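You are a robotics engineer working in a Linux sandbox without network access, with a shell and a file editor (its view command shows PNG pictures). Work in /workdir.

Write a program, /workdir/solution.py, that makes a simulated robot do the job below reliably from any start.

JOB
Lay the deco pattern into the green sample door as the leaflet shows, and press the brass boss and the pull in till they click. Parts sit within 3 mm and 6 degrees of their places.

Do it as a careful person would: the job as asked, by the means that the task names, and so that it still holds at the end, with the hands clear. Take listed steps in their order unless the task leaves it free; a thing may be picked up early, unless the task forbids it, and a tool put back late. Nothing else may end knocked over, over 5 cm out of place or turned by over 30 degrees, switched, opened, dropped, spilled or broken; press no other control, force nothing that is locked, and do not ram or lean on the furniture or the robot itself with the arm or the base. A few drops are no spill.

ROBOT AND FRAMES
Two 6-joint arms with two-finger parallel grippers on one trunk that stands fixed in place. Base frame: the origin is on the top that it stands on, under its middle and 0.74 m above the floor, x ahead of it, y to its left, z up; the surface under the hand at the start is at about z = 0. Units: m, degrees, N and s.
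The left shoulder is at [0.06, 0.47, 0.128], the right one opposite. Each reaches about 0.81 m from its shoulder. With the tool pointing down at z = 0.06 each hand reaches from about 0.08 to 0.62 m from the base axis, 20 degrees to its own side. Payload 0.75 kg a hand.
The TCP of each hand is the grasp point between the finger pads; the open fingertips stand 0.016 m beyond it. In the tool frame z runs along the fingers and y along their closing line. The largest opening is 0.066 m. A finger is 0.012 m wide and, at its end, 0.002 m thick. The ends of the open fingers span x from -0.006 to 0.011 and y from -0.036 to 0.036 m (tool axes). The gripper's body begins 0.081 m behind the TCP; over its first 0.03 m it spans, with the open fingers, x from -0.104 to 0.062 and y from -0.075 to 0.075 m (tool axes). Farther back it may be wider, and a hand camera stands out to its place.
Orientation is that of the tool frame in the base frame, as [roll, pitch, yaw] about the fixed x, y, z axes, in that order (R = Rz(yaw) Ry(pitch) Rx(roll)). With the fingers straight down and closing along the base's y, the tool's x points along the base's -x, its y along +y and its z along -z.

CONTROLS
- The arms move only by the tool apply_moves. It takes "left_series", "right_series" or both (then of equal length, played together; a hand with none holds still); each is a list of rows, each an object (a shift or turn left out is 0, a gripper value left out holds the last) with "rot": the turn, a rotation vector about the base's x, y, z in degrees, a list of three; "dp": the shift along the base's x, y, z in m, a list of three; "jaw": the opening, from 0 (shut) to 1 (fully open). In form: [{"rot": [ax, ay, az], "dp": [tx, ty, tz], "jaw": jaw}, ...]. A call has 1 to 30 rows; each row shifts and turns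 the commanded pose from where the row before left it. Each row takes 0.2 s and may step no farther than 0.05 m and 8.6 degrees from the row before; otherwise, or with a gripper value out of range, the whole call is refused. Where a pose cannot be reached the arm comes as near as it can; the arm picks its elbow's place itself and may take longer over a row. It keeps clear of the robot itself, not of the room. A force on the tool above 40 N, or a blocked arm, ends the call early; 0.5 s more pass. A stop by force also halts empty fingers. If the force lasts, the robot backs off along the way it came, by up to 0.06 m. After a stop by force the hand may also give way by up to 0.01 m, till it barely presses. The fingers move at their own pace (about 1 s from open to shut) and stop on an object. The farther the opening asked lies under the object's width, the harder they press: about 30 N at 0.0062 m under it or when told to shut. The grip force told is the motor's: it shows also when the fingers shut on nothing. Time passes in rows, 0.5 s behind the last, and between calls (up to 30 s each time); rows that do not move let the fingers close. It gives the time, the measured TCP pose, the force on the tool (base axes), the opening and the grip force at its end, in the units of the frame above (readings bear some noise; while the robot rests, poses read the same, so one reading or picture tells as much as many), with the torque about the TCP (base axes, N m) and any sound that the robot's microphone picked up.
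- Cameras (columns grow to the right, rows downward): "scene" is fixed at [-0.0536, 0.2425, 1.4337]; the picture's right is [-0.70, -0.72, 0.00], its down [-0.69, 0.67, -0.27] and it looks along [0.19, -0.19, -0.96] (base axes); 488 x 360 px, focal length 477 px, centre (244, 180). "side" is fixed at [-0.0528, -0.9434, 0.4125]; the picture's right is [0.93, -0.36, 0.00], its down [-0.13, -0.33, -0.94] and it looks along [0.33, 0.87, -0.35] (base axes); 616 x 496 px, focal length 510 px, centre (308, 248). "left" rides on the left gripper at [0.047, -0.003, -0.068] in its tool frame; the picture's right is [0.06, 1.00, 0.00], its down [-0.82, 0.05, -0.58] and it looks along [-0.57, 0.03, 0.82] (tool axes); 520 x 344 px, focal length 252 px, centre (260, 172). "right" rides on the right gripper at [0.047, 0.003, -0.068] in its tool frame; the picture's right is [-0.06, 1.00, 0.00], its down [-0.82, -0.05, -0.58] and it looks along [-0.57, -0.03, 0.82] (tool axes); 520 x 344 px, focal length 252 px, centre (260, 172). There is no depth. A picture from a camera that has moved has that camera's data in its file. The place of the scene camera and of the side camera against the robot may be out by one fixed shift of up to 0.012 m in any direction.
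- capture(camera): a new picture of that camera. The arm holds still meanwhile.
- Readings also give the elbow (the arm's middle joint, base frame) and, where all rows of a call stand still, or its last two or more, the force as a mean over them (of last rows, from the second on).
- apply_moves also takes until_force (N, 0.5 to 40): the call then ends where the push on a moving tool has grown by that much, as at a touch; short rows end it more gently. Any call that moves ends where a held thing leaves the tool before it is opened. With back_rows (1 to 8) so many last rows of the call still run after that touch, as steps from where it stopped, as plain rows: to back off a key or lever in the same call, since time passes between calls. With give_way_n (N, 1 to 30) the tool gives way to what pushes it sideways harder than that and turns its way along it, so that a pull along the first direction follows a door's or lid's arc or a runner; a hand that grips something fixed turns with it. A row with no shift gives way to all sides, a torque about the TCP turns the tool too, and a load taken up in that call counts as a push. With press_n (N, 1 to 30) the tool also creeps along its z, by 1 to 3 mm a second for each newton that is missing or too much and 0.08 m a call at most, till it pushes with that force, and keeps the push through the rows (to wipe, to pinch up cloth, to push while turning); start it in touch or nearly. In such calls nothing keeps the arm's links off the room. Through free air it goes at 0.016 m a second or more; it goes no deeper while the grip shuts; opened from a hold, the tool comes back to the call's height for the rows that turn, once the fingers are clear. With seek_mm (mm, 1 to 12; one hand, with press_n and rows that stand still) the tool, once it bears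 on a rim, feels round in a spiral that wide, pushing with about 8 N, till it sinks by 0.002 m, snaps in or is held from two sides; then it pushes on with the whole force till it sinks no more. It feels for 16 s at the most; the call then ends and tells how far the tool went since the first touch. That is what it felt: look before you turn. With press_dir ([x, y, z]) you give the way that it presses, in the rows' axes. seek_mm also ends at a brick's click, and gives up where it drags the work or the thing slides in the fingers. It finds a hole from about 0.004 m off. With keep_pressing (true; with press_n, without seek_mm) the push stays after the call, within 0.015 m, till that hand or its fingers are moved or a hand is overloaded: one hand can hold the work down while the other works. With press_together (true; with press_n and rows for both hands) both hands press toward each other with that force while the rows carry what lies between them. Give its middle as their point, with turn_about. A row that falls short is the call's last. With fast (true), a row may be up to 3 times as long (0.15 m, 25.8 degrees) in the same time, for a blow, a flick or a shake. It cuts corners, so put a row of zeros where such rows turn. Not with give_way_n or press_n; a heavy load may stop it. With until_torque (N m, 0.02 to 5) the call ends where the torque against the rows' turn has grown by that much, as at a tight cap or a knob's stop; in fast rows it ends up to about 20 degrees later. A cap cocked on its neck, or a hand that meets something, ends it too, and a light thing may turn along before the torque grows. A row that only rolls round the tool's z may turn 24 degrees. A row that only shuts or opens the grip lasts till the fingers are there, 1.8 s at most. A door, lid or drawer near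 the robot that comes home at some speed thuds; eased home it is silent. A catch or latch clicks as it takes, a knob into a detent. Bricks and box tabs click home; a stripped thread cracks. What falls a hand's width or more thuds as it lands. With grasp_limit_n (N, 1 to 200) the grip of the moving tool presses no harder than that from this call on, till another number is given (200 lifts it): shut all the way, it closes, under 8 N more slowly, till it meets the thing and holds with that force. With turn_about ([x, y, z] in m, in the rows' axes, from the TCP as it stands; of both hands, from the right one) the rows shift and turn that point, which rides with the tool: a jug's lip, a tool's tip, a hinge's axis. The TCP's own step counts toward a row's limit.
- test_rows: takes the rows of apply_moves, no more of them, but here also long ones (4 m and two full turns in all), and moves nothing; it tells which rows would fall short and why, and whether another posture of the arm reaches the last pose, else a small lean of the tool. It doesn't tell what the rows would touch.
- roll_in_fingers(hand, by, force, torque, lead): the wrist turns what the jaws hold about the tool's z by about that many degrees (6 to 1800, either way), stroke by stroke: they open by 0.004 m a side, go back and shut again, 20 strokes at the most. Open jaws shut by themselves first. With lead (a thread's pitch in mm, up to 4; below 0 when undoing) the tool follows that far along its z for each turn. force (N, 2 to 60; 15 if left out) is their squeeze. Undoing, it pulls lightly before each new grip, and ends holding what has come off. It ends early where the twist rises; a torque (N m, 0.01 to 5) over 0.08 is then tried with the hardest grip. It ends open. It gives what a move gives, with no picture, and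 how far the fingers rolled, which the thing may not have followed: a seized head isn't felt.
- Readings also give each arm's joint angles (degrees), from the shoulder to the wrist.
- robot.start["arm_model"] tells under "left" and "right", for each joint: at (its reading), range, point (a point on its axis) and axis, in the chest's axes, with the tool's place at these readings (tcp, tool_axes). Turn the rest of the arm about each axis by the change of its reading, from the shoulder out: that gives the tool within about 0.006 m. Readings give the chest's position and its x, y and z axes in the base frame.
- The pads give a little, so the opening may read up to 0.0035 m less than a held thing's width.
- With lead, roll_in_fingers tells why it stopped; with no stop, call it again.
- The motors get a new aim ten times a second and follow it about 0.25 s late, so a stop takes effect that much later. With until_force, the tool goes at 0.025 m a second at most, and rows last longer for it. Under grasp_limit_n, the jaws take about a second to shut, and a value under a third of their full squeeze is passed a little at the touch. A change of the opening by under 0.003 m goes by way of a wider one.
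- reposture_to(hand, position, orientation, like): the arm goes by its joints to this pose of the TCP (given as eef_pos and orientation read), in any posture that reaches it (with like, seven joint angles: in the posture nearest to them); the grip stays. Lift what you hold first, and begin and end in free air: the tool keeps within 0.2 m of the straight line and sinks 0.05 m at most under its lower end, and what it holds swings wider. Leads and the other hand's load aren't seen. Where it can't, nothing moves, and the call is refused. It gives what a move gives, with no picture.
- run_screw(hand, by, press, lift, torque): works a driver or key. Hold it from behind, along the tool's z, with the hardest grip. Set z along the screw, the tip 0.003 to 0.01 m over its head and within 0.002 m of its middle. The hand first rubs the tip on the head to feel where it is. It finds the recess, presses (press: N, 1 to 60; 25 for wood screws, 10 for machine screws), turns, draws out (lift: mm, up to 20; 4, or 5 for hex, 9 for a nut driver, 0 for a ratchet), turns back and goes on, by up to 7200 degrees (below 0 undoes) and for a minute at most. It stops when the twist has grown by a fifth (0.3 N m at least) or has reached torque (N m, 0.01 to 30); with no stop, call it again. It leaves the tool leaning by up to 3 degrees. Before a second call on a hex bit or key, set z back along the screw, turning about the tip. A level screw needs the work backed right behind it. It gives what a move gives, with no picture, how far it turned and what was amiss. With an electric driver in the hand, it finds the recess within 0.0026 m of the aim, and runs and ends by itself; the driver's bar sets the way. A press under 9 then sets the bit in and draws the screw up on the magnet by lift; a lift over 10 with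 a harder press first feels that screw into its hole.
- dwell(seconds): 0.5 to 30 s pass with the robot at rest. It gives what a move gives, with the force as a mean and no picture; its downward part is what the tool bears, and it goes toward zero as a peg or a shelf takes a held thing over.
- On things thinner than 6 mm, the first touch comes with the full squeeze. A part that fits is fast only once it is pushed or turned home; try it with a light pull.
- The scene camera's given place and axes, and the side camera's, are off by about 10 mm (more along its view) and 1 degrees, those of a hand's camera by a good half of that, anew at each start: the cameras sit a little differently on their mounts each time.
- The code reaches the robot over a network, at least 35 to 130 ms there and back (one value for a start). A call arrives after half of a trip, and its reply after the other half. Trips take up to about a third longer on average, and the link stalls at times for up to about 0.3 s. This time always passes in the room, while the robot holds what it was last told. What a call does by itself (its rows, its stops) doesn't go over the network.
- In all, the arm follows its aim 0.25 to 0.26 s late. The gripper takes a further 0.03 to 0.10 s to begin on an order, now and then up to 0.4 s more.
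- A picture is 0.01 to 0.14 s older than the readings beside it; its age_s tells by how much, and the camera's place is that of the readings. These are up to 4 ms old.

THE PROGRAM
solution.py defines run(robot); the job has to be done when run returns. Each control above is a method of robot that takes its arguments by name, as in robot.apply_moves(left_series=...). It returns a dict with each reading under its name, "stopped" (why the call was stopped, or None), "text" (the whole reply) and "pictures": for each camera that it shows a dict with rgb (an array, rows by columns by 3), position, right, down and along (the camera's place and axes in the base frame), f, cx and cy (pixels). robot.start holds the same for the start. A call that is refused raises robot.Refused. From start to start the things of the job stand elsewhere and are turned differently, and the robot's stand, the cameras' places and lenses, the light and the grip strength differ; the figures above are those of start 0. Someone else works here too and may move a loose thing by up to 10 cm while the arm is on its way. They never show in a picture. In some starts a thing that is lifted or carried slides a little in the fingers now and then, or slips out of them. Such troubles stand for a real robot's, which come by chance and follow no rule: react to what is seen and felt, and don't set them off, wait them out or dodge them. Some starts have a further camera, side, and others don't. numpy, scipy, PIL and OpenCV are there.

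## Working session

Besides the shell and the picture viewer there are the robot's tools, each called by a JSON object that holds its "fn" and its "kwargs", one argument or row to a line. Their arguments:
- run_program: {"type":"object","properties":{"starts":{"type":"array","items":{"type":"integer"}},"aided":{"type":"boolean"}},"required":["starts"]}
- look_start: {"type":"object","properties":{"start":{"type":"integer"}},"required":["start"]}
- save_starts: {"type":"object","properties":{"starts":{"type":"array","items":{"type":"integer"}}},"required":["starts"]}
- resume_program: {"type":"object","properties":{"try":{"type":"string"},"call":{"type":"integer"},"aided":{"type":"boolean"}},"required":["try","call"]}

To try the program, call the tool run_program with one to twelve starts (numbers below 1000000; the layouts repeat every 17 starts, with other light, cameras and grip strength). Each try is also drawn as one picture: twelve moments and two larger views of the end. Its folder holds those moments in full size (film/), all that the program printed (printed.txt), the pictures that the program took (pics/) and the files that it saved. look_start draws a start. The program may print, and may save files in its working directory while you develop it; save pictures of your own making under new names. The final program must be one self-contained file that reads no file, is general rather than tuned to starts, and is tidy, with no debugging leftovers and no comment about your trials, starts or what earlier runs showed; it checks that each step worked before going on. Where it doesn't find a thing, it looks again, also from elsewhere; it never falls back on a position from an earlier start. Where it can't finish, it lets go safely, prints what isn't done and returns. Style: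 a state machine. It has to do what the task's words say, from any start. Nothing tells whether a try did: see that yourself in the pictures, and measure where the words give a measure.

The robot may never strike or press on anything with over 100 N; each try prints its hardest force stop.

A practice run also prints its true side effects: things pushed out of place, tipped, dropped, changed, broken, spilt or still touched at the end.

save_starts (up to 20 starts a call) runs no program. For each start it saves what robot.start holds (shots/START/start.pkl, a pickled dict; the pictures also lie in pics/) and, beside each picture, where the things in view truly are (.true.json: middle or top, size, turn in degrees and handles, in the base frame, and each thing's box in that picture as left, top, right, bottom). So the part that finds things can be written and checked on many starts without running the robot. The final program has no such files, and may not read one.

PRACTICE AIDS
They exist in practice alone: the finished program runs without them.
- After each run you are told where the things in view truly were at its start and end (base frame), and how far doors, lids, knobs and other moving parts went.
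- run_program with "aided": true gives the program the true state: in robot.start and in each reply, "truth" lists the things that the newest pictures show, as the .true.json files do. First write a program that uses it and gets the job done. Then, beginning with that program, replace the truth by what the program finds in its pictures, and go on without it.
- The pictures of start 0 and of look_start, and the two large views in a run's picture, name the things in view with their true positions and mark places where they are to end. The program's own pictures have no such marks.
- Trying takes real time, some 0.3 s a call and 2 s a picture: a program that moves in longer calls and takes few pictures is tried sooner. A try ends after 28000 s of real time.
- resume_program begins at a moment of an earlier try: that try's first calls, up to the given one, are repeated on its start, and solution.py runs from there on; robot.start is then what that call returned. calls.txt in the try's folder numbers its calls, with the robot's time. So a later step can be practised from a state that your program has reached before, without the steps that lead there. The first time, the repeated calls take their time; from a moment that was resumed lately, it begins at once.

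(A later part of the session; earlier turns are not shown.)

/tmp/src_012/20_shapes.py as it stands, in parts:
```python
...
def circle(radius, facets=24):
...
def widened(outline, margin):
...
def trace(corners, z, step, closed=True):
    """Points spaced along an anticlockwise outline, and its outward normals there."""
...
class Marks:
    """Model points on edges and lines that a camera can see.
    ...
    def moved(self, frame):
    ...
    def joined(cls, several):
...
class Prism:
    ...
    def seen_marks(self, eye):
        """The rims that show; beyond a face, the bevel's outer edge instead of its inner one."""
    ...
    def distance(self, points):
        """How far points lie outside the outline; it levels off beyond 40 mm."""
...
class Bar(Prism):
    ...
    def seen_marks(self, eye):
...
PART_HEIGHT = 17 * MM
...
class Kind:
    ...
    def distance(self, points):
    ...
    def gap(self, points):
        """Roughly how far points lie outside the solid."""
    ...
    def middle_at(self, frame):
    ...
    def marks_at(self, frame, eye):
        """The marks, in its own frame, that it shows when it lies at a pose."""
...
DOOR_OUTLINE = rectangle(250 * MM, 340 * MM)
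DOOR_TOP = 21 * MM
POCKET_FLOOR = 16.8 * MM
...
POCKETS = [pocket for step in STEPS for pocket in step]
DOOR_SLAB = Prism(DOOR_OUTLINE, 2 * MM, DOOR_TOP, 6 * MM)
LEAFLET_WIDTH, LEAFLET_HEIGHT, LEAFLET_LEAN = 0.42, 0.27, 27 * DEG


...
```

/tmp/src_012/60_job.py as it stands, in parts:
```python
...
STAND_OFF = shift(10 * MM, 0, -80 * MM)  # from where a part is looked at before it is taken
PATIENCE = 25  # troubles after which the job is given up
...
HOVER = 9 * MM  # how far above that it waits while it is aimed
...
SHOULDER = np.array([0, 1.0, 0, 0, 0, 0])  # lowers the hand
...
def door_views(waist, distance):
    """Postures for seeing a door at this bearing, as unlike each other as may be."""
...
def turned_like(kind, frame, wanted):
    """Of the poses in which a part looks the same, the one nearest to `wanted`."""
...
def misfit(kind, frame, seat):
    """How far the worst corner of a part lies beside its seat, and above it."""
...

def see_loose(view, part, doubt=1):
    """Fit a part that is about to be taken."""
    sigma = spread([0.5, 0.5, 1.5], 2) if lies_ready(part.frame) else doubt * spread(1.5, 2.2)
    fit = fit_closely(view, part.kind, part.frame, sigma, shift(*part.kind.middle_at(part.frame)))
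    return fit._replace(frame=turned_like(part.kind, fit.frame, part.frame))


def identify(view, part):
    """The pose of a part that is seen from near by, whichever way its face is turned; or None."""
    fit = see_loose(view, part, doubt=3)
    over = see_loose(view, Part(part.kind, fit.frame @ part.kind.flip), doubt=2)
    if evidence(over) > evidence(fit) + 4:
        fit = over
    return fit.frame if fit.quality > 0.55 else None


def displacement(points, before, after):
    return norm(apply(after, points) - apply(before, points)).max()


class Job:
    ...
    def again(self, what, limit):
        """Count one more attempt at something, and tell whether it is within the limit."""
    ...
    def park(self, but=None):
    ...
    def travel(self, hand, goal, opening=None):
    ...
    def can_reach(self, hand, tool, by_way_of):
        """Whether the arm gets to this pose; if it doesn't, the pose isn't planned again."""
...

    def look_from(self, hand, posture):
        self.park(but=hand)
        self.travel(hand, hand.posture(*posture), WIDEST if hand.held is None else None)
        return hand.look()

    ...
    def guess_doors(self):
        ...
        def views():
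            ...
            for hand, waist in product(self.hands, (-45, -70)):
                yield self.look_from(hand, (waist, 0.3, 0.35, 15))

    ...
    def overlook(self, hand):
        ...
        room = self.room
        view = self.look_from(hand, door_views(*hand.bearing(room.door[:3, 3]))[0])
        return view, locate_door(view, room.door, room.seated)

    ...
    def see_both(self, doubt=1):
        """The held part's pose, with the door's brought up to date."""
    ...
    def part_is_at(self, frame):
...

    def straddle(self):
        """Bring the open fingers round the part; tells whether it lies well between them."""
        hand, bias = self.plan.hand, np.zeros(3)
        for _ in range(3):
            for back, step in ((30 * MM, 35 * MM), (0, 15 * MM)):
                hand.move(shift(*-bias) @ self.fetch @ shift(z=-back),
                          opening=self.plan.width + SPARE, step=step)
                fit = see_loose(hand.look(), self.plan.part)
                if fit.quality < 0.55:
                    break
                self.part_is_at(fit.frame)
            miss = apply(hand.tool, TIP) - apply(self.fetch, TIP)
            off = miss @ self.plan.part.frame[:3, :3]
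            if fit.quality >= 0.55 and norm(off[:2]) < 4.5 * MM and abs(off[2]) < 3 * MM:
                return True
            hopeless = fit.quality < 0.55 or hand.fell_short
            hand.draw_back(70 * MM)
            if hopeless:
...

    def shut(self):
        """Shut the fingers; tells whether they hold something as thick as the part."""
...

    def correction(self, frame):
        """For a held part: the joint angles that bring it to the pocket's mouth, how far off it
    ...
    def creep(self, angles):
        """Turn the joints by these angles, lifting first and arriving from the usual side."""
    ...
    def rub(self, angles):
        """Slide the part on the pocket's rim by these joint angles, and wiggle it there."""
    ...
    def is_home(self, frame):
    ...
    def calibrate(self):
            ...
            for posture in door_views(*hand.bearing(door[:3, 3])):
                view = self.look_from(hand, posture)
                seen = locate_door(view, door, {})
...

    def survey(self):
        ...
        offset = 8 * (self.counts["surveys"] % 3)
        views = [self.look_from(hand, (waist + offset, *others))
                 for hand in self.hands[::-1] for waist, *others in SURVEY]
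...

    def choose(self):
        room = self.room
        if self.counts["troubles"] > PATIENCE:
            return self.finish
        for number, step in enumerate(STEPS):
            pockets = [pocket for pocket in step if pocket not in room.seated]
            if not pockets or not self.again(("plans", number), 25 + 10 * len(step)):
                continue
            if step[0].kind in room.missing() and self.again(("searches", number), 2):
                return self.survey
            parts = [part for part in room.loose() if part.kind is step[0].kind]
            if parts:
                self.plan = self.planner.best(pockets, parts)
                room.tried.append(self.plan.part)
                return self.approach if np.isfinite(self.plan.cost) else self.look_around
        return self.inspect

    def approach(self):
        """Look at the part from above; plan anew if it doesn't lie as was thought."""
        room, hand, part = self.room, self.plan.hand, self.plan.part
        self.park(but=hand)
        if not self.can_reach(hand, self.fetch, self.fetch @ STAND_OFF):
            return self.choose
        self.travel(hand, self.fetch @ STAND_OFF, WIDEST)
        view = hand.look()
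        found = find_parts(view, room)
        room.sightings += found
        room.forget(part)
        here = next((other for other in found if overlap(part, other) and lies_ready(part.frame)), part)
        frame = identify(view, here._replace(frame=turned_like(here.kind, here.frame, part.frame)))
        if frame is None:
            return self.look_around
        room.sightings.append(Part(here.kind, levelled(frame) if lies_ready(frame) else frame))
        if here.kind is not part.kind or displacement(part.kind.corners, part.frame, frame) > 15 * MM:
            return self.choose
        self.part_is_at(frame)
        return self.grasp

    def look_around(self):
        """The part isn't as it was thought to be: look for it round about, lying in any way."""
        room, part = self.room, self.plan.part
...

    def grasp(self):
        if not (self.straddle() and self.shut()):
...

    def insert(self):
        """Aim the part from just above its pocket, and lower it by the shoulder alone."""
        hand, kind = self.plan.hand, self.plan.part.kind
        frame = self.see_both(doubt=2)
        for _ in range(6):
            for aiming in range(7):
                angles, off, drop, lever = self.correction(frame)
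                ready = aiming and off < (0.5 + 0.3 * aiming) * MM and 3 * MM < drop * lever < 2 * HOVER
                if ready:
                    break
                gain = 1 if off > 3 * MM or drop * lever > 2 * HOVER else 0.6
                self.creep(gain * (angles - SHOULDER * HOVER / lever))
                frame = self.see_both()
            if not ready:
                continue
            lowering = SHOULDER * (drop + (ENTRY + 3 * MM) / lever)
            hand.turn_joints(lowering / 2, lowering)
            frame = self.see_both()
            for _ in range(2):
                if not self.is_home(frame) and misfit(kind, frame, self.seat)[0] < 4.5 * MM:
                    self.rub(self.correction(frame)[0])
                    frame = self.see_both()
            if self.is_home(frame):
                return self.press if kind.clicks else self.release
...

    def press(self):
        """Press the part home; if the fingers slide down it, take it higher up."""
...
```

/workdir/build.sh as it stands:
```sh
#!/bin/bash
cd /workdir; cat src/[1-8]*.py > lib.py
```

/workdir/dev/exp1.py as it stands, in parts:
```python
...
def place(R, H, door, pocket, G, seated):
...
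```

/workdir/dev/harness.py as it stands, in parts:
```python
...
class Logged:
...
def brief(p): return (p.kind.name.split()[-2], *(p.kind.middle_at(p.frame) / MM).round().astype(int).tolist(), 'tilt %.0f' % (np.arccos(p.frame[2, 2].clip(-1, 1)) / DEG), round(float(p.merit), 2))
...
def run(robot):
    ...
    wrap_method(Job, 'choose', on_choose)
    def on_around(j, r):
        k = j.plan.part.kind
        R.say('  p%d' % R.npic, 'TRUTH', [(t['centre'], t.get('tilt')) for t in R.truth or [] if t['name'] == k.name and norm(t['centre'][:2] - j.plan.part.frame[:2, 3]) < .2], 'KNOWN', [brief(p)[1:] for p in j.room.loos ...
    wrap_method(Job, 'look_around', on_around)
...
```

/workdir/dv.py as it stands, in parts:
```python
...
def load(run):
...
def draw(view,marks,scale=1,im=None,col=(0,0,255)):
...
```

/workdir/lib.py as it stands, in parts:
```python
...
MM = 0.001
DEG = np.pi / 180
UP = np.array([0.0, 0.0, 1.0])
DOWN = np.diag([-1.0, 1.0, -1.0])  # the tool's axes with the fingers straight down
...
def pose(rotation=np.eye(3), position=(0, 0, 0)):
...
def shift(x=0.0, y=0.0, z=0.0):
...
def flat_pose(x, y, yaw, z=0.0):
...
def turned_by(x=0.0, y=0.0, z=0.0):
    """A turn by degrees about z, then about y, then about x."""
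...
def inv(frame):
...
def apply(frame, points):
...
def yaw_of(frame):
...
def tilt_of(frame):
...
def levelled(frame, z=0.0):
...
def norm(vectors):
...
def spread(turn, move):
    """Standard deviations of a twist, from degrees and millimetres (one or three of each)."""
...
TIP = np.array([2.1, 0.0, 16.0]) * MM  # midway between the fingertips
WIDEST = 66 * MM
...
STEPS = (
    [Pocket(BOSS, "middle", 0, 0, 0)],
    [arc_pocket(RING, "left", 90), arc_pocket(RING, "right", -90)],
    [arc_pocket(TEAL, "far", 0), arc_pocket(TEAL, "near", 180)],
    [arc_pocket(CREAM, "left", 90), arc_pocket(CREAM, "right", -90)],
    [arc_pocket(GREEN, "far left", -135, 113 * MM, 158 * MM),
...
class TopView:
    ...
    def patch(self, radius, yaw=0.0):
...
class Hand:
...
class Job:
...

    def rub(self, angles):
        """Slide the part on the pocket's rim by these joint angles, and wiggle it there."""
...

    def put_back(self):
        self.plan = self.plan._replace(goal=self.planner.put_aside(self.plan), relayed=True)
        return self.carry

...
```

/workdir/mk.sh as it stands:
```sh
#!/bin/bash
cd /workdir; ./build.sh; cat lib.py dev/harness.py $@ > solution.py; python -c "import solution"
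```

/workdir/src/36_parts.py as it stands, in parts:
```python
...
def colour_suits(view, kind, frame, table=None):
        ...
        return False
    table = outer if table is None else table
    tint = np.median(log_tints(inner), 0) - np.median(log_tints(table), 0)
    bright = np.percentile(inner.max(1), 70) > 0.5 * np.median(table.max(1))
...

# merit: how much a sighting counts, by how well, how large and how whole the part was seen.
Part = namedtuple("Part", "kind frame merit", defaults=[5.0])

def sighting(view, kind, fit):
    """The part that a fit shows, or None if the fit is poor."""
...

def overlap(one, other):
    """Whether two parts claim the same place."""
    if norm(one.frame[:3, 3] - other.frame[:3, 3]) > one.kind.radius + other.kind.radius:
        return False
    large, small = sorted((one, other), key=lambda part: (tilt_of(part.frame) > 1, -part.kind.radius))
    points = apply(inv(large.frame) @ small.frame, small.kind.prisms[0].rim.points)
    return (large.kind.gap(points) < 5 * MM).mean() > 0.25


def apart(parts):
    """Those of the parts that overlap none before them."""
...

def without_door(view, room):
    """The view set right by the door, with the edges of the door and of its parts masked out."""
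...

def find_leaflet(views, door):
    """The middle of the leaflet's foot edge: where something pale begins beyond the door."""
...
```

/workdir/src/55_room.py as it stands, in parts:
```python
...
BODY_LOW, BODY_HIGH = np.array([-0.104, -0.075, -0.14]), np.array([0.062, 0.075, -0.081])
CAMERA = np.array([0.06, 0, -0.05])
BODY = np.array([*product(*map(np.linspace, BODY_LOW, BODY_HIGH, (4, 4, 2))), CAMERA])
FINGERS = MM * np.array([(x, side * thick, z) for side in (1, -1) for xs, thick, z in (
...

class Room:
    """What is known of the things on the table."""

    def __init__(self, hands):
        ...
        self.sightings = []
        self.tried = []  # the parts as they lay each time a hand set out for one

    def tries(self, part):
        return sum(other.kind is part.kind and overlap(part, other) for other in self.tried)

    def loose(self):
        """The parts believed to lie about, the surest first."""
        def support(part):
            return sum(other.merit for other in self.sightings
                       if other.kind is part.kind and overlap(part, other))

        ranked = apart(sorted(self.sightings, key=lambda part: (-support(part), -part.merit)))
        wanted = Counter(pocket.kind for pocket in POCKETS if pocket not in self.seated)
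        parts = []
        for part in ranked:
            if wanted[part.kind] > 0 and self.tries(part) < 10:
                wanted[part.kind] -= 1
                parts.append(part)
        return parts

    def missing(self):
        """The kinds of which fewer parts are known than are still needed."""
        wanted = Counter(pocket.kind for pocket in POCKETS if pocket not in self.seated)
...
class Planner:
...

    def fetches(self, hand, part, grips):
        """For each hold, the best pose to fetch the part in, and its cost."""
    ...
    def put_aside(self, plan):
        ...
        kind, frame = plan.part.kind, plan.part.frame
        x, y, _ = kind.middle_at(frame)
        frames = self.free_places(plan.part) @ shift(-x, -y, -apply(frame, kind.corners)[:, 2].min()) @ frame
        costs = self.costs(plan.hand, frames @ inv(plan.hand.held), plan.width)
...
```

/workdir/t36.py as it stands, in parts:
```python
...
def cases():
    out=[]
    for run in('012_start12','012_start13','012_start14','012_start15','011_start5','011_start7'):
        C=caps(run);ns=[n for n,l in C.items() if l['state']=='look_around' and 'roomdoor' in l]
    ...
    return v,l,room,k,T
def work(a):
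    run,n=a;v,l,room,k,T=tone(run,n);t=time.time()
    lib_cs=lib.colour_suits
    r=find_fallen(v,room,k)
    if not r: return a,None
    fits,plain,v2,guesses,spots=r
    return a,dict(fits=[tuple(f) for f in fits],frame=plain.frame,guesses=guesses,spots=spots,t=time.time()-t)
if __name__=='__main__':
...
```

```bash
cd /workdir && python - <<'E'
p='src/36_parts.py';s=open(p).read()
s=s.replace('''    table = outer if table is None else table
    tint =''','''    if kind.clicks and np.percentile(inner[:, 1], 60) > 250:  # brass that glares shows no colour
        return True
    table = outer if table is None else table
    tint =''')
old=s[s.index('def without_door'):s.index('def find_leaflet')]
new='''def without_known(view, room, kind):
    """The view with the door's edges and the loose parts of all but one kind masked out."""
    eye = apply(inv(room.door), view.eye)
    marks = Marks.joined(
        [door_marks(eye, room.seated), DOOR_SLAB.seen_marks(eye), MAT_EDGE]
        + [pocket.floor.moved(shift(z=DOOR_TOP - POCKET_FLOOR)) for pocket in POCKETS]).moved(room.door)
    marks = marks[view.shows(view.project(marks.points))]
    view = view.masked(marks.points[:, None] + marks.along[:, None] * [[2.5 * MM], [-2.5 * MM]], 2)
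    for part in room.loose():
        if part.kind is not kind and view.shows(view.project(part.frame[:3, 3])):
            view = view.without(part.kind, part.frame)
    return view


def resting_guesses(view, kind, spot, base):
    """Scored poses at which the edges near a spot run like the part's, resting in any way on a base."""
    def laid_flat(points):
        return view.eye + (points - view.eye) * (base + 12 * MM - view.eye[2]) / (points[..., 2:] - view.eye[2])

    def template(rest, yaw):
        frame = flat_pose(*centre[:2], yaw, base) @ rest
        marks = kind.marks_at(frame, view.eye).moved(frame)
        points = laid_flat(marks.points)
        return top.edge_template(points - centre, laid_flat(marks.points + MM * marks.along) - points, reach)

    centre, reach = laid_flat(spot), kind.radius + 40 * MM
    top = TopView(view, centre[2], centre[:2] - reach, centre[:2] + reach, 2 * MM)
    edges, yaws = top.edges(), np.arange(36) * 10 * DEG
    return [(score, shift(z=base) @ frame @ rest) for rest in kind.rests
            for score, frame in top.sweep(edges, partial(template, rest), yaws, 0.25)[:2]]


def least_support(view, kind, frame):
    """How well a view bears out a part's edges, in the direction in which it does so least."""
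    probe = Probe(view, kind.marks_at(frame, view.eye).moved(frame), 2)
    weights = (probe.normals @ circle(1, 12).T) ** 4 * view.shows(probe.pixels)[:, None]
    return (probe.nearest(1.0)[1] @ weights / (weights.sum(0) + 2)).min()


def find_fallen(view, room, kind, near=None):
    """The parts of one kind that lie in any way on the table or the door, below a camera or near a point."""
    view = copy(view)
    fit = fit_model(view, door_marks(apply(inv(room.door), view.eye), room.seated), room.door,
                    spread(1, 4), shift(*view.eye))
    if fit.quality > 0.6 and fit.count > 150:
        view.frame = room.door @ inv(fit.frame) @ view.frame
    news = without_known(view, room, kind)
    top = below(news, 2.5 * MM, room.is_table)
    if not top.valid.any():
        return []
    disc = norm(top.patch(kind.radius)) < kind.radius
    busy = top.sweep(norm(top.edges()) ** 2, lambda _: disc / disc.sum(), [0], 0.03, 50 * MM)
    guesses = []
    for spot in [place[:3, 3] + PART_HEIGHT * UP for _, place in busy[:12]] if near is None else [near]:
        off_door = DOOR_SLAB.distance(apply(inv(room.door), spot))
        for base in [0] * int(off_door > -25 * MM) + [DOOR_TOP] * int(off_door < 25 * MM):
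            guesses += resting_guesses(news, kind, spot, base)

    def is_free(frame):
        taken = any(overlap(Part(kind, frame), part) for part in room.inlaid() if part.kind is kind)
        return not taken and room.gap(apply(frame, kind.corners)).min() > -12 * MM

    table = top.image[top.valid & room.is_open_table(top.points)]
    frames = (frame for _, frame in sorted(guesses, key=lambda guess: -guess[0]))
    fits = [fit_part(view, kind, frame, spread([10, 10, 5], [3, 3, 6]), shift(*kind.middle_at(frame)))
            for frame in islice((frame for frame in frames
                                 if is_free(frame) and colour_suits(view, kind, frame, table)), 25)]
    return fits, news, view, guesses, [b[1][:3, 3] for b in busy[:12]]
    parts = [sighting(view, kind, fit) for fit in sorted(fits, key=evidence, reverse=True)]
    return apart([part for part in parts
                  if part and is_free(part.frame) and least_support(news, kind, part.frame) > 0.4])


'''
s=s.replace(old,new);open(p,'w').write(s)
p='src/20_shapes.py';s=open(p).read()
s=s.replace('''DOOR_TOP, 6 * MM)
''','''DOOR_TOP, 6 * MM)
MAT_EDGE = Marks(*trace(widened(DOOR_OUTLINE, 10 * MM), 2 * MM, 6 * MM))  # of the mat under the door
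''');open(p,'w').write(s)
s=open('t36.py').read()
s=s.replace("    lib_cs=lib.colour_suits\n","    room.sightings=others(run,n,room)\n").replace("frame=plain.frame,","frame=plain.frame,clear=np.packbits(plain.clear),")
s=s.replace("def work(a):",'''_sn={}
def others(run,n,room):
    v,l=view(run,n);return [p for p in find_parts(v,room) if p.merit>.07]
def work(a):''')
open('t36.py','w').write(s)
E
./build.sh; cat > t37.py <<'E'
from t36 import *
R=pickle.load(open('/tmp/t36.pkl','rb'))
TT=[];FF=[]
for (run,n),d in R.items():
    if not d: continue
    v,l,room,k,T=tone(run,n);v.frame=d['frame'];plain=copy(v);plain.clear=np.unpackbits(d['clear']).reshape(v.clear.shape)
    fits=sorted([Fit(*f) for f in d['fits']],key=evidence,reverse=True)
    def vis(t):
        P=np.array(t['centre'])+np.insert(circle(k.radius*.6,8),2,0,axis=1);return v.shows(v.project(P)).mean()
    odd=[t for t in T if (t['tilt']>3 or t['centre'][2]>.02) and vis(t)>.7 and norm(np.array(t['centre'])[:2]-v.eye[:2])<v.eye[2]]
    S=[]
    for f in fits:
        p=sighting(v,k,f)
        if not p:continue
        q=least_support(plain,k,f.frame)
        if q<.3:continue
        tr=[t for t in T if norm(k.middle_at(f.frame)-t['centre'])<.02]
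        tilt=np.arccos(f.frame[2,2].clip(-1,1))/DEG
        lab='F' if not tr else 'T' if abs(tilt-tr[0]['tilt'])<17 else 't'
        S.append((p,lab,f.quality,f.count,q,0,tr[0] if tr else None))
    kept=apart([s[0] for s in S]);S=[s for s in S if any(s[0] is p for p in kept)]
    miss=[(t['centre'],t['tilt'],min([round(norm(s[:2]-t['centre'][:2])*1000) for s in d['spots']],default=-1)) for t in odd if not any(s[6] is t for s in S)]
    S=[s for s in S if s[1]!='T' or any(s[6] is t for t in odd)]
    TT+=[s[4] for s in S if s[1]=='T']
    S=[s for s in S if s[1]!='T']
    if S or miss: print(run[-7:],n,k.name.split()[-2],' '.join('%s(%.2f/%d %.2f m%.2f%s)'%(s[1],s[2],s[3],s[4],s[0].merit,' %s~%s'%(brief(s[0])[4][5:],s[6]['tilt']) if s[1]=='t' else '') for s in S),'MISS %s'%miss if miss else '')
print(np.sort(TT),np.mean([d['t'] for d in R.values() if d]))
E
time python t36.py; python t37.py
```

```text
123
start12 43 half t(0.77/143 0.69 m0.42 174~0) 
start12 44 half F(0.50/154 0.33 m0.02) 
start12 45 half F(0.52/172 0.47 m0.04) 
start12 53 half F(0.55/119 0.36 m0.07) MISS [([0.509, 0.152, 0.022], 90, 33)]
start12 97 orange F(0.67/146 0.59 m0.12) t(0.66/146 0.55 m0.10 108~86) 
start12 104 orange t(0.50/110 0.31 m0.01 83~180) 
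start12 130 green F(0.69/129 0.39 m0.18) F(0.70/92 0.64 m0.07) F(0.64/105 0.52 m0.05) 
start12 131 green F(0.76/56 0.50 m0.16) 
start12 132 green t(0.56/113 0.46 m0.07 96~0) 
start12 171 brass F(0.67/102 0.36 m0.04) 
start13 43 green F(0.73/168 0.61 m0.14) 
start13 45 green t(0.67/168 0.34 m0.18 99~180) 
start13 50 green F(0.55/130 0.46 m0.05) 
start13 184 tab t(0.83/124 0.48 m0.15 25~100) 
start13 186 tab F(0.73/123 0.51 m0.07) F(0.56/141 0.47 m0.03) 
start13 188 tab F(0.53/145 0.35 m0.02) 
start13 194 teal F(0.62/104 0.52 m0.08) 
start13 195 teal t(0.58/281 0.32 m0.12 78~0) F(0.62/177 0.53 m0.18) F(0.55/260 0.45 m0.10) 
start13 196 teal F(0.85/160 0.68 m0.19) 
start13 198 tab F(0.59/161 0.34 m0.05) 
start13 200 tab F(0.69/111 0.60 m0.04) 
start13 204 teal F(0.59/161 0.34 m0.11) 
start13 205 teal F(0.63/177 0.61 m0.22) 
start13 208 tab t(0.77/124 0.69 m0.13 17~100) 
start13 209 tab t(0.72/112 0.51 m0.05 75~100) 
start13 210 tab F(0.76/105 0.61 m0.04) F(0.55/146 0.50 m0.02) 
start13 214 tab F(0.66/109 0.36 m0.04) 
start14 50 orange F(0.61/111 0.50 m0.05) F(0.61/99 0.44 m0.05) 
start14 81 cream F(0.77/150 0.36 m0.35) F(0.62/104 0.44 m0.05) 
start14 82 cream F(0.55/138 0.44 m0.09) 
start14 86 cream F(0.56/266 0.40 m0.09) F(0.54/268 0.38 m0.08) 
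start14 92 cream F(0.53/115 0.36 m0.04) MISS [([0.216, 0.174, 0.009], 180, 14)]
start14 133 brass F(0.68/97 0.42 m0.06) t(0.56/70 0.35 m0.04 169~90) 
start14 134 brass F(0.51/151 0.35 m0.01) F(0.56/79 0.33 m0.03) 
start14 135 brass F(0.51/70 0.42 m0.01) 
start14 139 brass t(0.77/66 0.52 m0.12 155~124) t(0.54/152 0.44 m0.02 7~124) 
start14 141 brass F(0.64/70 0.31 m0.06) t(0.55/117 0.47 m0.02 106~124) 
start14 178 brass F(0.71/99 0.32 m0.07) 
start14 179 brass F(0.63/68 0.35 m0.03) t(0.65/56 0.51 m0.03 159~180) 
start14 180 brass F(0.67/57 0.50 m0.04) 
start14 203 tab t(0.81/113 0.58 m0.06 27~100) 
start14 204 tab F(0.70/131 0.48 m0.04) 
start15 67 teal F(0.60/103 0.30 m0.05) 
start15 68 teal F(0.81/136 0.43 m0.21) 
start15 81 brass t(0.67/151 0.60 m0.07 91~20) F(0.60/114 0.54 m0.01) 
start15 93 half F(0.54/94 0.35 m0.08) 
start15 385 half F(0.70/161 0.49 m0.33) F(0.71/132 0.41 m0.30) 
start15 387 half F(0.67/275 0.43 m0.26) 
[0.39 0.43 0.49 0.49 0.5  0.54 0.54 0.57 0.59 0.59 0.59 0.59 0.6  0.6  0.6  0.6  0.61 0.61 0.62 0.63 0.63 0.64 0.64 0.64 0.65 0.66 0.67 0.67 0.67 0.67 0.68 0.69 0.71
 0.71 0.74 0.75 0.75 0.76 0.76 0.76 0.76 0.77 0.77 0.78 0.78 0.78 0.79 0.79 0.79 0.79 0.8  0.8  0.81 0.82 0.82 0.83 0.84] 6.376239167965524
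real	6m35.285s
user	13m0.251s
sys	0m1.673s
```

```bash
cd /workdir && python - <<'E'
p='src/36_parts.py';s=open(p).read()
old=s[s.index("    table = top.image[top.valid & room.is_open_table"):s.index('def find_leaflet')]
new='''    def fit_resting(frame):
        may_lean = room.gap(apply(frame, kind.corners), others).min() < 8 * MM
        sigma = spread([10, 10, 5], [3, 3, 6]) if may_lean else spread([1.5, 1.5, 5], 3)
        return fit_part(view, kind, frame, sigma, shift(*kind.middle_at(frame)))

    others = [part for part in room.loose() if part.kind is not kind]
    table = top.image[top.valid & room.is_open_table(top.points)]
    frames = (frame for _, frame in sorted(guesses, key=lambda guess: -guess[0]))
    likely = islice((frame for frame in frames if is_free(frame) and colour_suits(view, kind, frame, table)), 30)
    fits = list(map(fit_resting, likely))
    return fits, news, view, guesses, [b[1][:3, 3] for b in busy[:12]]
    parts = [sighting(view, kind, fit) for fit in sorted(map(fit_resting, likely), key=evidence, reverse=True)]
    return apart([part for part in parts
                  if part and is_free(part.frame) and least_support(news, kind, part.frame) > 0.42])


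'''
s=s.replace(old,new);open(p,'w').write(s)
E
./build.sh; sed -i 's/if q<.3:continue/if q<.42:continue/' t37.py; (python t36.py; python t37.py) > /tmp/t37.out 2>&1 &
```

```text
(no output)
```

```bash
cd /workdir && python - <<'E'
import glob,re,numpy as np
A=[[],[],[],[]]
for f in glob.glob('runs/011*/notes.txt'):
    for blk in open(f).read().split('[insert]')[1:]:
        blk=blk.split('\n[')[0];d=[float(x) for x in re.findall(r'drop (-?[\d.]+)',blk)]
        for i in range(min(4,len(d))):
            if min(d[:i+1])>1: A[i].append(d[i])
for a in A: print(len(a),np.percentile(a,[0,5,50,95,100]))
E
sleep 400; cat /tmp/t37.out
```

```text
113 [29.8  34.18 41.2  50.34 56.1 ]
113 [ 4.8   7.66 10.   20.28 25.4 ]
113 [ 6.5  7.3  9.  11.3 13.3]
71 [ 1.5   6.6   9.1  10.45 11.  ]
123
start12 43 half t(0.77/143 0.69 m0.42 174~0) 
start12 45 half F(0.52/172 0.47 m0.04) 
start12 53 half  MISS [([0.509, 0.152, 0.022], 90, 33)]
start12 97 orange F(0.59/146 0.44 m0.07) 
start12 130 green F(0.71/103 0.65 m0.08) F(0.60/93 0.51 m0.03) 
start12 131 green F(0.55/73 0.43 m0.02) 
start13 43 green F(0.68/129 0.52 m0.06) 
start13 184 tab t(0.65/124 0.60 m0.07 0~100) 
start13 186 tab F(0.72/121 0.55 m0.07) F(0.57/141 0.48 m0.04) 
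start13 194 teal F(0.59/104 0.50 m0.10) 
start13 195 teal F(0.63/177 0.54 m0.20) 
start13 200 tab F(0.50/125 0.46 m0.00) 
start13 205 teal F(0.62/177 0.60 m0.19) 
start13 210 tab t(0.72/124 0.63 m0.09 0~100) F(0.67/136 0.56 m0.03) F(0.54/145 0.48 m0.02) 
start14 50 orange F(0.61/99 0.44 m0.05) F(0.57/119 0.45 m0.04) 
start14 82 cream F(0.55/138 0.44 m0.09) 
start14 92 cream  MISS [([0.216, 0.174, 0.009], 180, 14)]
start14 139 brass t(0.77/66 0.52 m0.12 155~124) t(0.54/152 0.44 m0.02 7~124) 
start14 141 brass t(0.55/117 0.47 m0.02 106~124) 
start14 179 brass t(0.58/59 0.46 m0.02 149~180) 
start14 180 brass F(0.60/57 0.48 m0.03) 
start14 203 tab t(0.61/95 0.54 m0.02 0~100) 
start14 204 tab F(0.70/128 0.48 m0.04) 
start15 67 teal F(0.61/106 0.49 m0.06) 
start15 81 brass t(0.67/151 0.60 m0.07 91~20) 
start15 87 half F(0.57/276 0.44 m0.14) 
start15 385 half F(0.70/161 0.49 m0.33) 
start15 387 half F(0.67/275 0.43 m0.26) 
[0.47 0.48 0.49 0.49 0.49 0.5  0.51 0.54 0.55 0.55 0.59 0.59 0.6  0.6  0.61 0.62 0.63 0.63 0.63 0.63 0.64 0.64 0.65 0.65 0.65 0.67 0.67 0.67 0.68 0.69 0.71 0.71 0.71
 0.73 0.75 0.76 0.76 0.76 0.76 0.76 0.76 0.77 0.78 0.78 0.78 0.79 0.79 0.79 0.79 0.79 0.8  0.8  0.8  0.81 0.82 0.82] 7.261375357465046
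```

```bash
cd /workdir && cat > t38.py <<'E'
from t36 import *
R=pickle.load(open('/tmp/t36.pkl','rb'));rows=[]
for run,n in (('012_start13',184),('012_start13',210),('012_start14',203),('012_start15',81)):
    d=R[run,n];v,l,room,k,T=tone(run,n);v.frame=d['frame']
    t=min(T,key=lambda t:-t['tilt'])
    fits=[f for f in sorted([Fit(*f) for f in d['fits']],key=evidence,reverse=True) if norm(k.middle_at(f.frame)-t['centre'])<.03]
    c=v.project(np.array(t['centre']));ims=[crop(draw(v,Marks(np.zeros((1,3)),np.zeros((1,3))),3),c,200,200,3)]
    for f in fits[:5]:
        im=crop(draw(v,k.marks_at(f.frame,v.eye).moved(f.frame),3),c,200,200,3).copy();cv2.putText(im,'%.2f %d %s'%(f.quality,f.count,brief(Part(k,f.frame))[4]),(2,12),0,.45,(255,0,0),1);ims.append(im)
    rows.append(np.hstack(ims+[0*ims[0]]*(6-len(ims))))
cv2.imwrite('v/a.png',np.vstack(rows))
E
python t38.py
```

```text
(no output)
```

View /workdir/v/a.png

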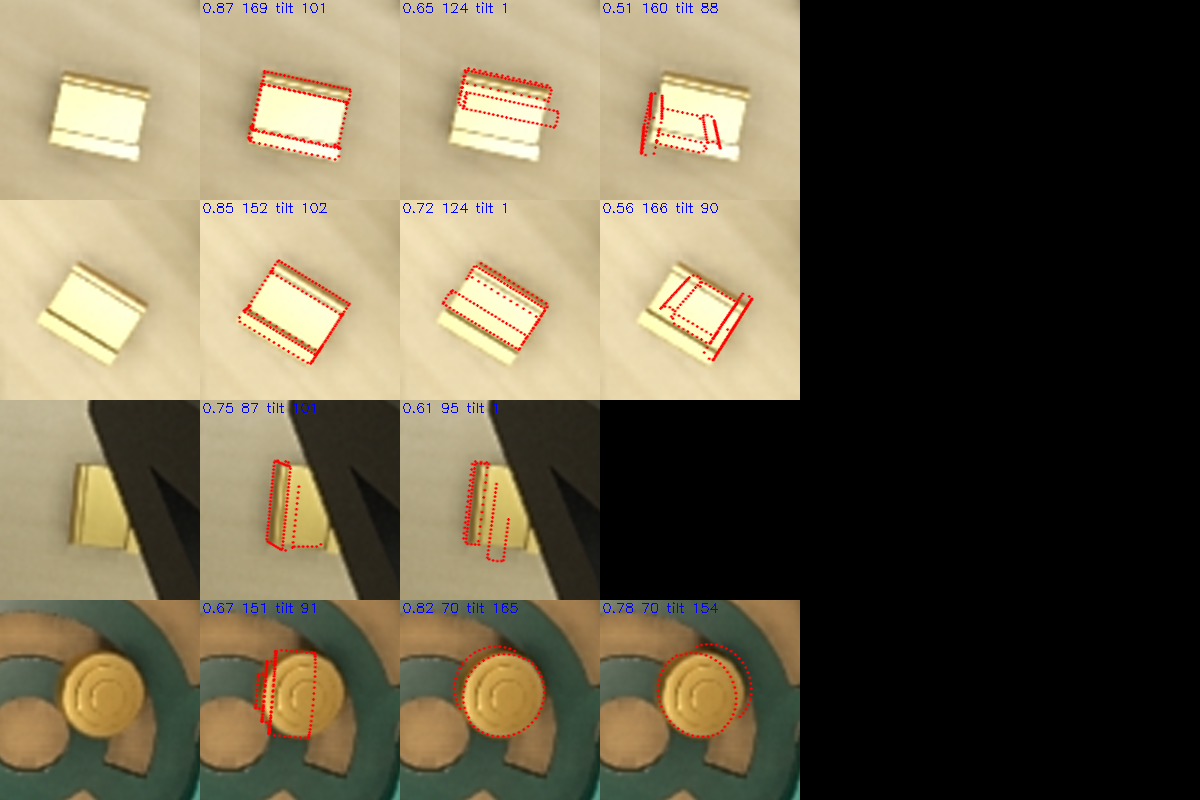

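```bash
cd /workdir && python - <<'E'
def edit(p,*pairs):
    s=open(p).read()
    for a,b in pairs:
        if isinstance(a,tuple): a=s[s.index(a[0]):s.index(a[1])]
        assert s.count(a)==1,(p,a[:60],s.count(a))
        s=s.replace(a,b)
    open(p,'w').write(s)
edit('src/36_parts.py',
('''    fits = list(map(fit_resting, likely))
    return fits, news, view, guesses, [b[1][:3, 3] for b in busy[:12]]
''',''),
(('def overlap(','def apart('),'''def overlap(one, other):
    """Whether two parts claim the same place."""
    if norm(one.frame[:3, 3] - other.frame[:3, 3]) > one.kind.radius + other.kind.radius:
        return False
    large, small = sorted((one, other), key=lambda part: (tilt_of(part.frame) > 1, -part.kind.radius))
    points = apply(inv(large.frame) @ small.frame, small.kind.prisms[0].rim.points)
    return norm(one.middle - other.middle) < 15 * MM or (large.kind.gap(points) < 5 * MM).mean() > 0.25


'''),
(('# merit: how much','def sighting('),'''class Part(namedtuple("Part", "kind frame merit", defaults=[5.0])):
    """A part at a pose. Its merit tells how well, how large and how whole it was seen there."""

    @property
    def middle(self):
        return self.kind.middle_at(self.frame)


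'''))
edit('src/55_room.py',
(('        self.tried = []','    def missing('),'''        self.tried = []  # the parts as they lay each time a hand set out for one
        self.refuted = []  # those of them that weren't there

    def tries(self, part):
        return len(alike(part, self.tried))

    def loose(self):
        """The parts believed to lie about, the surest first."""
        def support(part):
            refutations = len(alike(part, self.refuted))
            merit = sum(other.merit for other in alike(part, self.sightings))
            return merit / 6 ** refutations - 0.02 * (refutations > 0)

        believed = [part for part in self.sightings if support(part) > 0 and self.tries(part) < 10]
        wanted = Counter(pocket.kind for pocket in POCKETS if pocket not in self.seated)
        parts = []
        for part in apart(sorted(believed, key=lambda part: (-support(part), -part.merit))):
            wanted[part.kind] -= 1
            parts += [part] * (wanted[part.kind] >= 0)
        return parts

'''),
('''class Room:
''','''def alike(part, others):
    return [other for other in others if other.kind is part.kind and overlap(part, other)]


class Room:
'''),
('''    def fetches(self, hand, part, grips):''','''    def viewpoint(self, point, distance, yaw):
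        """A hand and a pose, turned by about this yaw, from which its camera looks down on a point."""
        turns, leans = np.array(list(product(range(-90, 91, 15), (-10, 5, 20, 35)))).T
        tools = np.array([shift(*point) @ turned_by(z=yaw + turn) @ turned_by(y=lean) @ pose(DOWN)
                          @ shift(*-distance * SIGHT) for turn, lean in zip(turns, leans)])
        costs = np.array([np.minimum(self.costs(hand, tools, WIDEST - SPARE, (), FETCH_REACH), 100)
                          for hand in self.hands]) + (turns / 30) ** 2 + ((leans - 25) / 20) ** 2
        hand, tool = np.unravel_index(costs.argmin(), costs.shape)
        return self.hands[hand], tools[tool]

    def fetches(self, hand, part, grips):'''),
('''CAMERA = np.array([0.06, 0, -0.05])
''','''CAMERA, SIGHT = np.array([0.06, 0, -0.05]), np.array([-0.57, 0, 0.82])
'''),
('''        x, y, _ = kind.middle_at(frame)
''','''        x, y, _ = plan.part.middle
'''))
edit('src/60_job.py',
(('def see_loose(','def displacement('),'''def see_loose(view, part, doubt=1):
    """Fit a part that is about to be taken."""
    sigma = spread([0.5, 0.5, 1.5], 2) if lies_ready(part.frame) else doubt * spread(1.5, 2.2)
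    fit = fit_closely(view, part.kind, part.frame, sigma, shift(*part.middle))
    return fit._replace(frame=turned_like(part.kind, fit.frame, part.frame))


def identify(view, *guesses):
    """The pose of a part that is seen from near by, whichever way its face is turned; or None."""
    kind = guesses[0].kind
    fit = max((see_loose(view, guess, doubt=3) for guess in guesses), key=evidence)
    over = see_loose(view, Part(kind, fit.frame @ kind.flip), doubt=2)
    if evidence(over) > evidence(fit) + 4:
        fit = over
    return fit.frame if fit.quality > 0.55 else None


'''),
('''    def look_from(self, hand, posture):
        self.park(but=hand)
        self.travel(hand, hand.posture(*posture), WIDEST if hand.held is None else None)
''','''    def look_from(self, hand, tool):
        self.park(but=hand)
        self.travel(hand, tool, WIDEST if hand.held is None else None)
'''),
('self.look_from(hand, (waist, 0.3, 0.35, 15))','self.look_from(hand, hand.posture(waist, 0.3, 0.35, 15))'),
('self.look_from(hand, door_views(*hand.bearing(room.door[:3, 3]))[0])','self.look_from(hand, hand.posture(*door_views(*hand.bearing(room.door[:3, 3]))[0]))'),
('view = self.look_from(hand, posture)','view = self.look_from(hand, hand.posture(*posture))'),
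('self.look_from(hand, (waist + offset, *others))','self.look_from(hand, hand.posture(waist + offset, *others))'),
(('    def straddle(self):','    def shut(self):'),'''    def straddle(self):
        """Bring the open fingers round the part; tells whether it lies well between them."""
        hand = self.plan.hand
        for back in (30, 5, 0, 0, 0, 40, 20, 5, 0, 0, 0):
            hand.move(self.fetch @ shift(z=-back * MM), opening=self.plan.width + SPARE, step=20 * MM)
            fit = see_loose(hand.look(), self.plan.part)
            if fit.quality < 0.55 or hand.fell_short:
                break
            self.part_is_at(fit.frame)
            off = (apply(hand.tool, TIP) - apply(self.fetch, TIP)) @ fit.frame[:3, :3]
            if norm(off[:2]) < 4 * MM and abs(off[2]) < 2.3 * MM:
                return True
        self.planner.shun(hand, self.fetch)
        hand.draw_back(70 * MM)
        return False

'''),
(('    def choose(self):','    def grasp(self):'),'''    def choose(self):
        """Take the steps in their order; a fallen part comes first, as it may be in the way."""
        room = self.room
        if self.counts["troubles"] > PATIENCE:
            return self.finish
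        for number, step in enumerate(STEPS):
            pockets = [pocket for pocket in step if pocket not in room.seated and self.counts[pocket] < 5]
            if not pockets or not self.again(("plans", number), 25 + 10 * len(step)):
                continue
            if step[0].kind in room.missing() and self.again(("searches", number), 3):
                return self.survey
            parts = [part for part in room.loose() if part.kind is step[0].kind]
            fallen = [part for part in parts if not lies_ready(part.frame) and room.tries(part) < 4]
            if parts:
                self.plan = self.planner.best(pockets, fallen or parts)
                room.tried.append(self.plan.part)
                return self.approach if np.isfinite(self.plan.cost) else self.look_around
        return self.inspect

    def approach(self):
        """Look at the part from above; plan anew if it doesn't lie as was thought."""
        room, hand, part = self.room, self.plan.hand, self.plan.part
        self.park(but=hand)
        if not self.can_reach(hand, self.fetch, self.fetch @ STAND_OFF):
            return self.choose
        view = self.look_from(hand, self.fetch @ STAND_OFF)
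        found = find_parts(view, room)
        room.sightings += found
        room.forget(part)
        if lies_ready(part.frame):
            guesses = [next((other for other in found if overlap(part, other)), part)]
        else:
            guesses = [part] + find_fallen(view, room, part.kind, part.middle)[:1]
        kind = guesses[0].kind
        frame = identify(view, *(Part(kind, turned_like(kind, guess.frame, part.frame)) for guess in guesses))
        if frame is None:
            room.refuted.append(part)
            return self.look_around
        room.sightings.append(Part(kind, levelled(frame) if lies_ready(frame) else frame))
        if kind is not part.kind or displacement(kind.corners, part.frame, frame) > 15 * MM:
            return self.choose
        self.part_is_at(frame)
        return self.grasp

    def look_around(self):
        """The part isn't as it was thought to be: look for it round about, lying in any way."""
        room, part = self.room, self.plan.part
        print(f"Looking for the {part.kind.name}.")
        room.forget(part)
        self.counts["looks"] += 1
        for distance, yaw in ((0.12, 0), (0.16, 70), (0.2, -70)):
            yaw += 25 * (self.counts["looks"] % 3 - 1)
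            view = self.look_from(*self.planner.viewpoint(part.middle * [1, 1, 0], distance, yaw))
            room.sightings += find_parts(view, room)
            room.sightings += find_fallen(view, room, part.kind)
        return self.choose

'''),
('''                if ready:
                    break
''','''                if ready or aiming > 1 and drop * lever > HOVER + 6 * MM:
                    break
'''),
(('    def insert(self):','    def press(self):'),'''    def insert(self):
        """Aim the part from just above its pocket, and lower it by the shoulder alone."""
        hand, kind = self.plan.hand, self.plan.part.kind
        frame = self.see_both(doubt=2)
        for _ in range(5):
            height = self.aim(frame)
            if height is None:
                break
            lowering = SHOULDER * (height + 3 * MM) / self.correction(frame)[3]
            hand.turn_joints(lowering / 2, lowering)
            frame = self.see_both()
            for _ in range(2):
                if not self.is_home(frame) and misfit(kind, frame, self.seat)[0] < 4.5 * MM:
                    self.rub(self.correction(frame)[0])
                    frame = self.see_both()
            if self.is_home(frame):
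                return self.press if kind.clicks else self.release
            self.creep(-lowering)
            frame = self.see_both()
        self.planner.shun(hand, self.plan.goal @ self.plan.hold)
        return self.put_back

'''),
)
E
grep -n "def correction" -A18 src/60_job.py | head -5
```

```text
264:    def correction(self, frame):
265-        """For a held part: the joint angles that bring it to the pocket's mouth, how far off it
266-        would be if the shoulder alone lowered it, that angle, and the shoulder's lever."""
267-        hand, kind = self.plan.hand, self.plan.part.kind
268-        mouth = turned_like(kind, self.seat, frame) @ shift(z=ENTRY)
```

```bash
cd /workdir && cat > ed.py <<'E'
def edit(p,*pairs):
    s=open(p).read()
    for a,b in pairs:
        if isinstance(a,tuple): a=s[s.index(a[0]):s.index(a[1])]
        assert s.count(a)==1,(p,a[:60],s.count(a))
        s=s.replace(a,b)
    open(p,'w').write(s)
E
python - <<'E'
from ed import edit
edit('src/60_job.py',
('''            height = self.aim(frame)
            if height is None:
                break
            lowering = SHOULDER * (height + 3 * MM) / self.correction(frame)[3]
''','''            lowering = self.aim(frame)
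            if lowering is None:
                break
'''),
('''    def rub(self, angles):''','''    def aim(self, frame):
        """Bring a held part to hover over its pocket; gives the joint angles that lower it in, or None."""
        for done in range(12):
            angles, off, drop, lever = self.correction(frame)
            high = drop * lever > HOVER + 6 * MM
            if high and done > 1:  # something is in the way
                break
            if done and not high and drop * lever > 3 * MM and off < min(0.5 + 0.3 * done, 2.3) * MM:
                return SHOULDER * (drop + (ENTRY + 3 * MM) / lever)
            self.creep((1 if high or off > 3 * MM else 0.6) * (angles - SHOULDER * HOVER / lever))
            frame = self.see_both()
        return None

    def rub(self, angles):'''),
('''    def put_back(self):
''','''    def put_back(self):
        self.counts[self.plan.pocket] += 1
'''))
edit('dev/harness.py',("    def on_around(j, r):\n        k = j.plan.part.kind\n","    def on_around(j, r):\n        k = j.plan.part.kind; R.truth = list({tuple(t['centre']): t for l in R.log[-12:] for t in l['r'].get('truth') or []}.values())\n"))
E
./mk.sh && awk 'length>112' lib.py | head; python - <<'E'
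import sys;sys.path.insert(0,'/workdir')
from t36 import *
v,l,room,k,T=tone('012_start13',184);room,hs=room_of(l,'');pl=Planner(hs,room)
for P in([.3,0,0],[.55,.3,0],[.1,-.15,0],[.6,0,0],[.3,-.55,0]):
    for d,y in((.12,0),(.16,70),(.2,-70)):
        h,t=pl.viewpoint(np.array(P),d,y);print(P,h.side,t[:3,3],round(yaw_of(t@pose(DOWN))/DEG),round(tilt_of(t)/DEG),pl.costs(h,t[None],.046,(),.555))
print([brief(p) for p in find_fallen(v,room,k)],[brief(p) for p in find_fallen(v,room,k,np.array([.336,-.265,.01]))])
E
```

```text
    likely = islice((frame for frame in frames if is_free(frame) and colour_suits(view, kind, frame, table)), 30)
            if door is not None and displacement(DOOR_SLAB.rim.points, self.room.door, levelled(door)) > 10 * MM:
[0.3, 0, 0] left [0.27 0.   0.12] 0 20 [0.49]
[0.3, 0, 0] left [ 0.29 -0.04  0.15] 70 20 [0.67]
[0.3, 0, 0] left [0.27 0.09 0.17] -70 5 [0.]
[0.55, 0.3, 0] left [0.52 0.3  0.12] 0 20 [0.8]
[0.55, 0.3, 0] left [0.54 0.26 0.15] 70 20 [0.29]
[0.55, 0.3, 0] left [0.52 0.39 0.17] -70 5 [0.03]
[0.1, -0.15, 0] right [ 0.07 -0.15  0.12] 0 20 [0.2]
[0.1, -0.15, 0] right [ 0.09 -0.19  0.15] 70 20 [0.01]
[0.1, -0.15, 0] right [ 0.07 -0.11  0.19] -55 20 [0.76]
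[0.6, 0, 0] left [0.57 0.   0.12] 0 20 [inf]
[0.6, 0, 0] right [ 0.51 -0.07  0.11] 40 10 [1.98]
[0.6, 0, 0] left [0.52 0.12 0.14] -55 10 [1.09]
[0.3, -0.55, 0] right [ 0.27 -0.55  0.12] 0 20 [0.01]
[0.3, -0.55, 0] right [ 0.29 -0.59  0.15] 70 20 [0.22]
[0.3, -0.55, 0] right [ 0.28 -0.5   0.19] -70 20 [0.08]
[('tab', 341, -263, 7, 'tilt 101', 0.17), ('tab', 418, -283, 14, 'tilt 0', 0.08)] [('tab', 341, -263, 7, 'tilt 101', 0.13)]
```

```bash
cd /workdir && sed -i 's/(-10, 5, 20, 35)))).T/range(-25, 36, 15)))).T/' src/55_room.py && ./mk.sh && cp -r src /tmp/src_013
```

```text
(no output)
```

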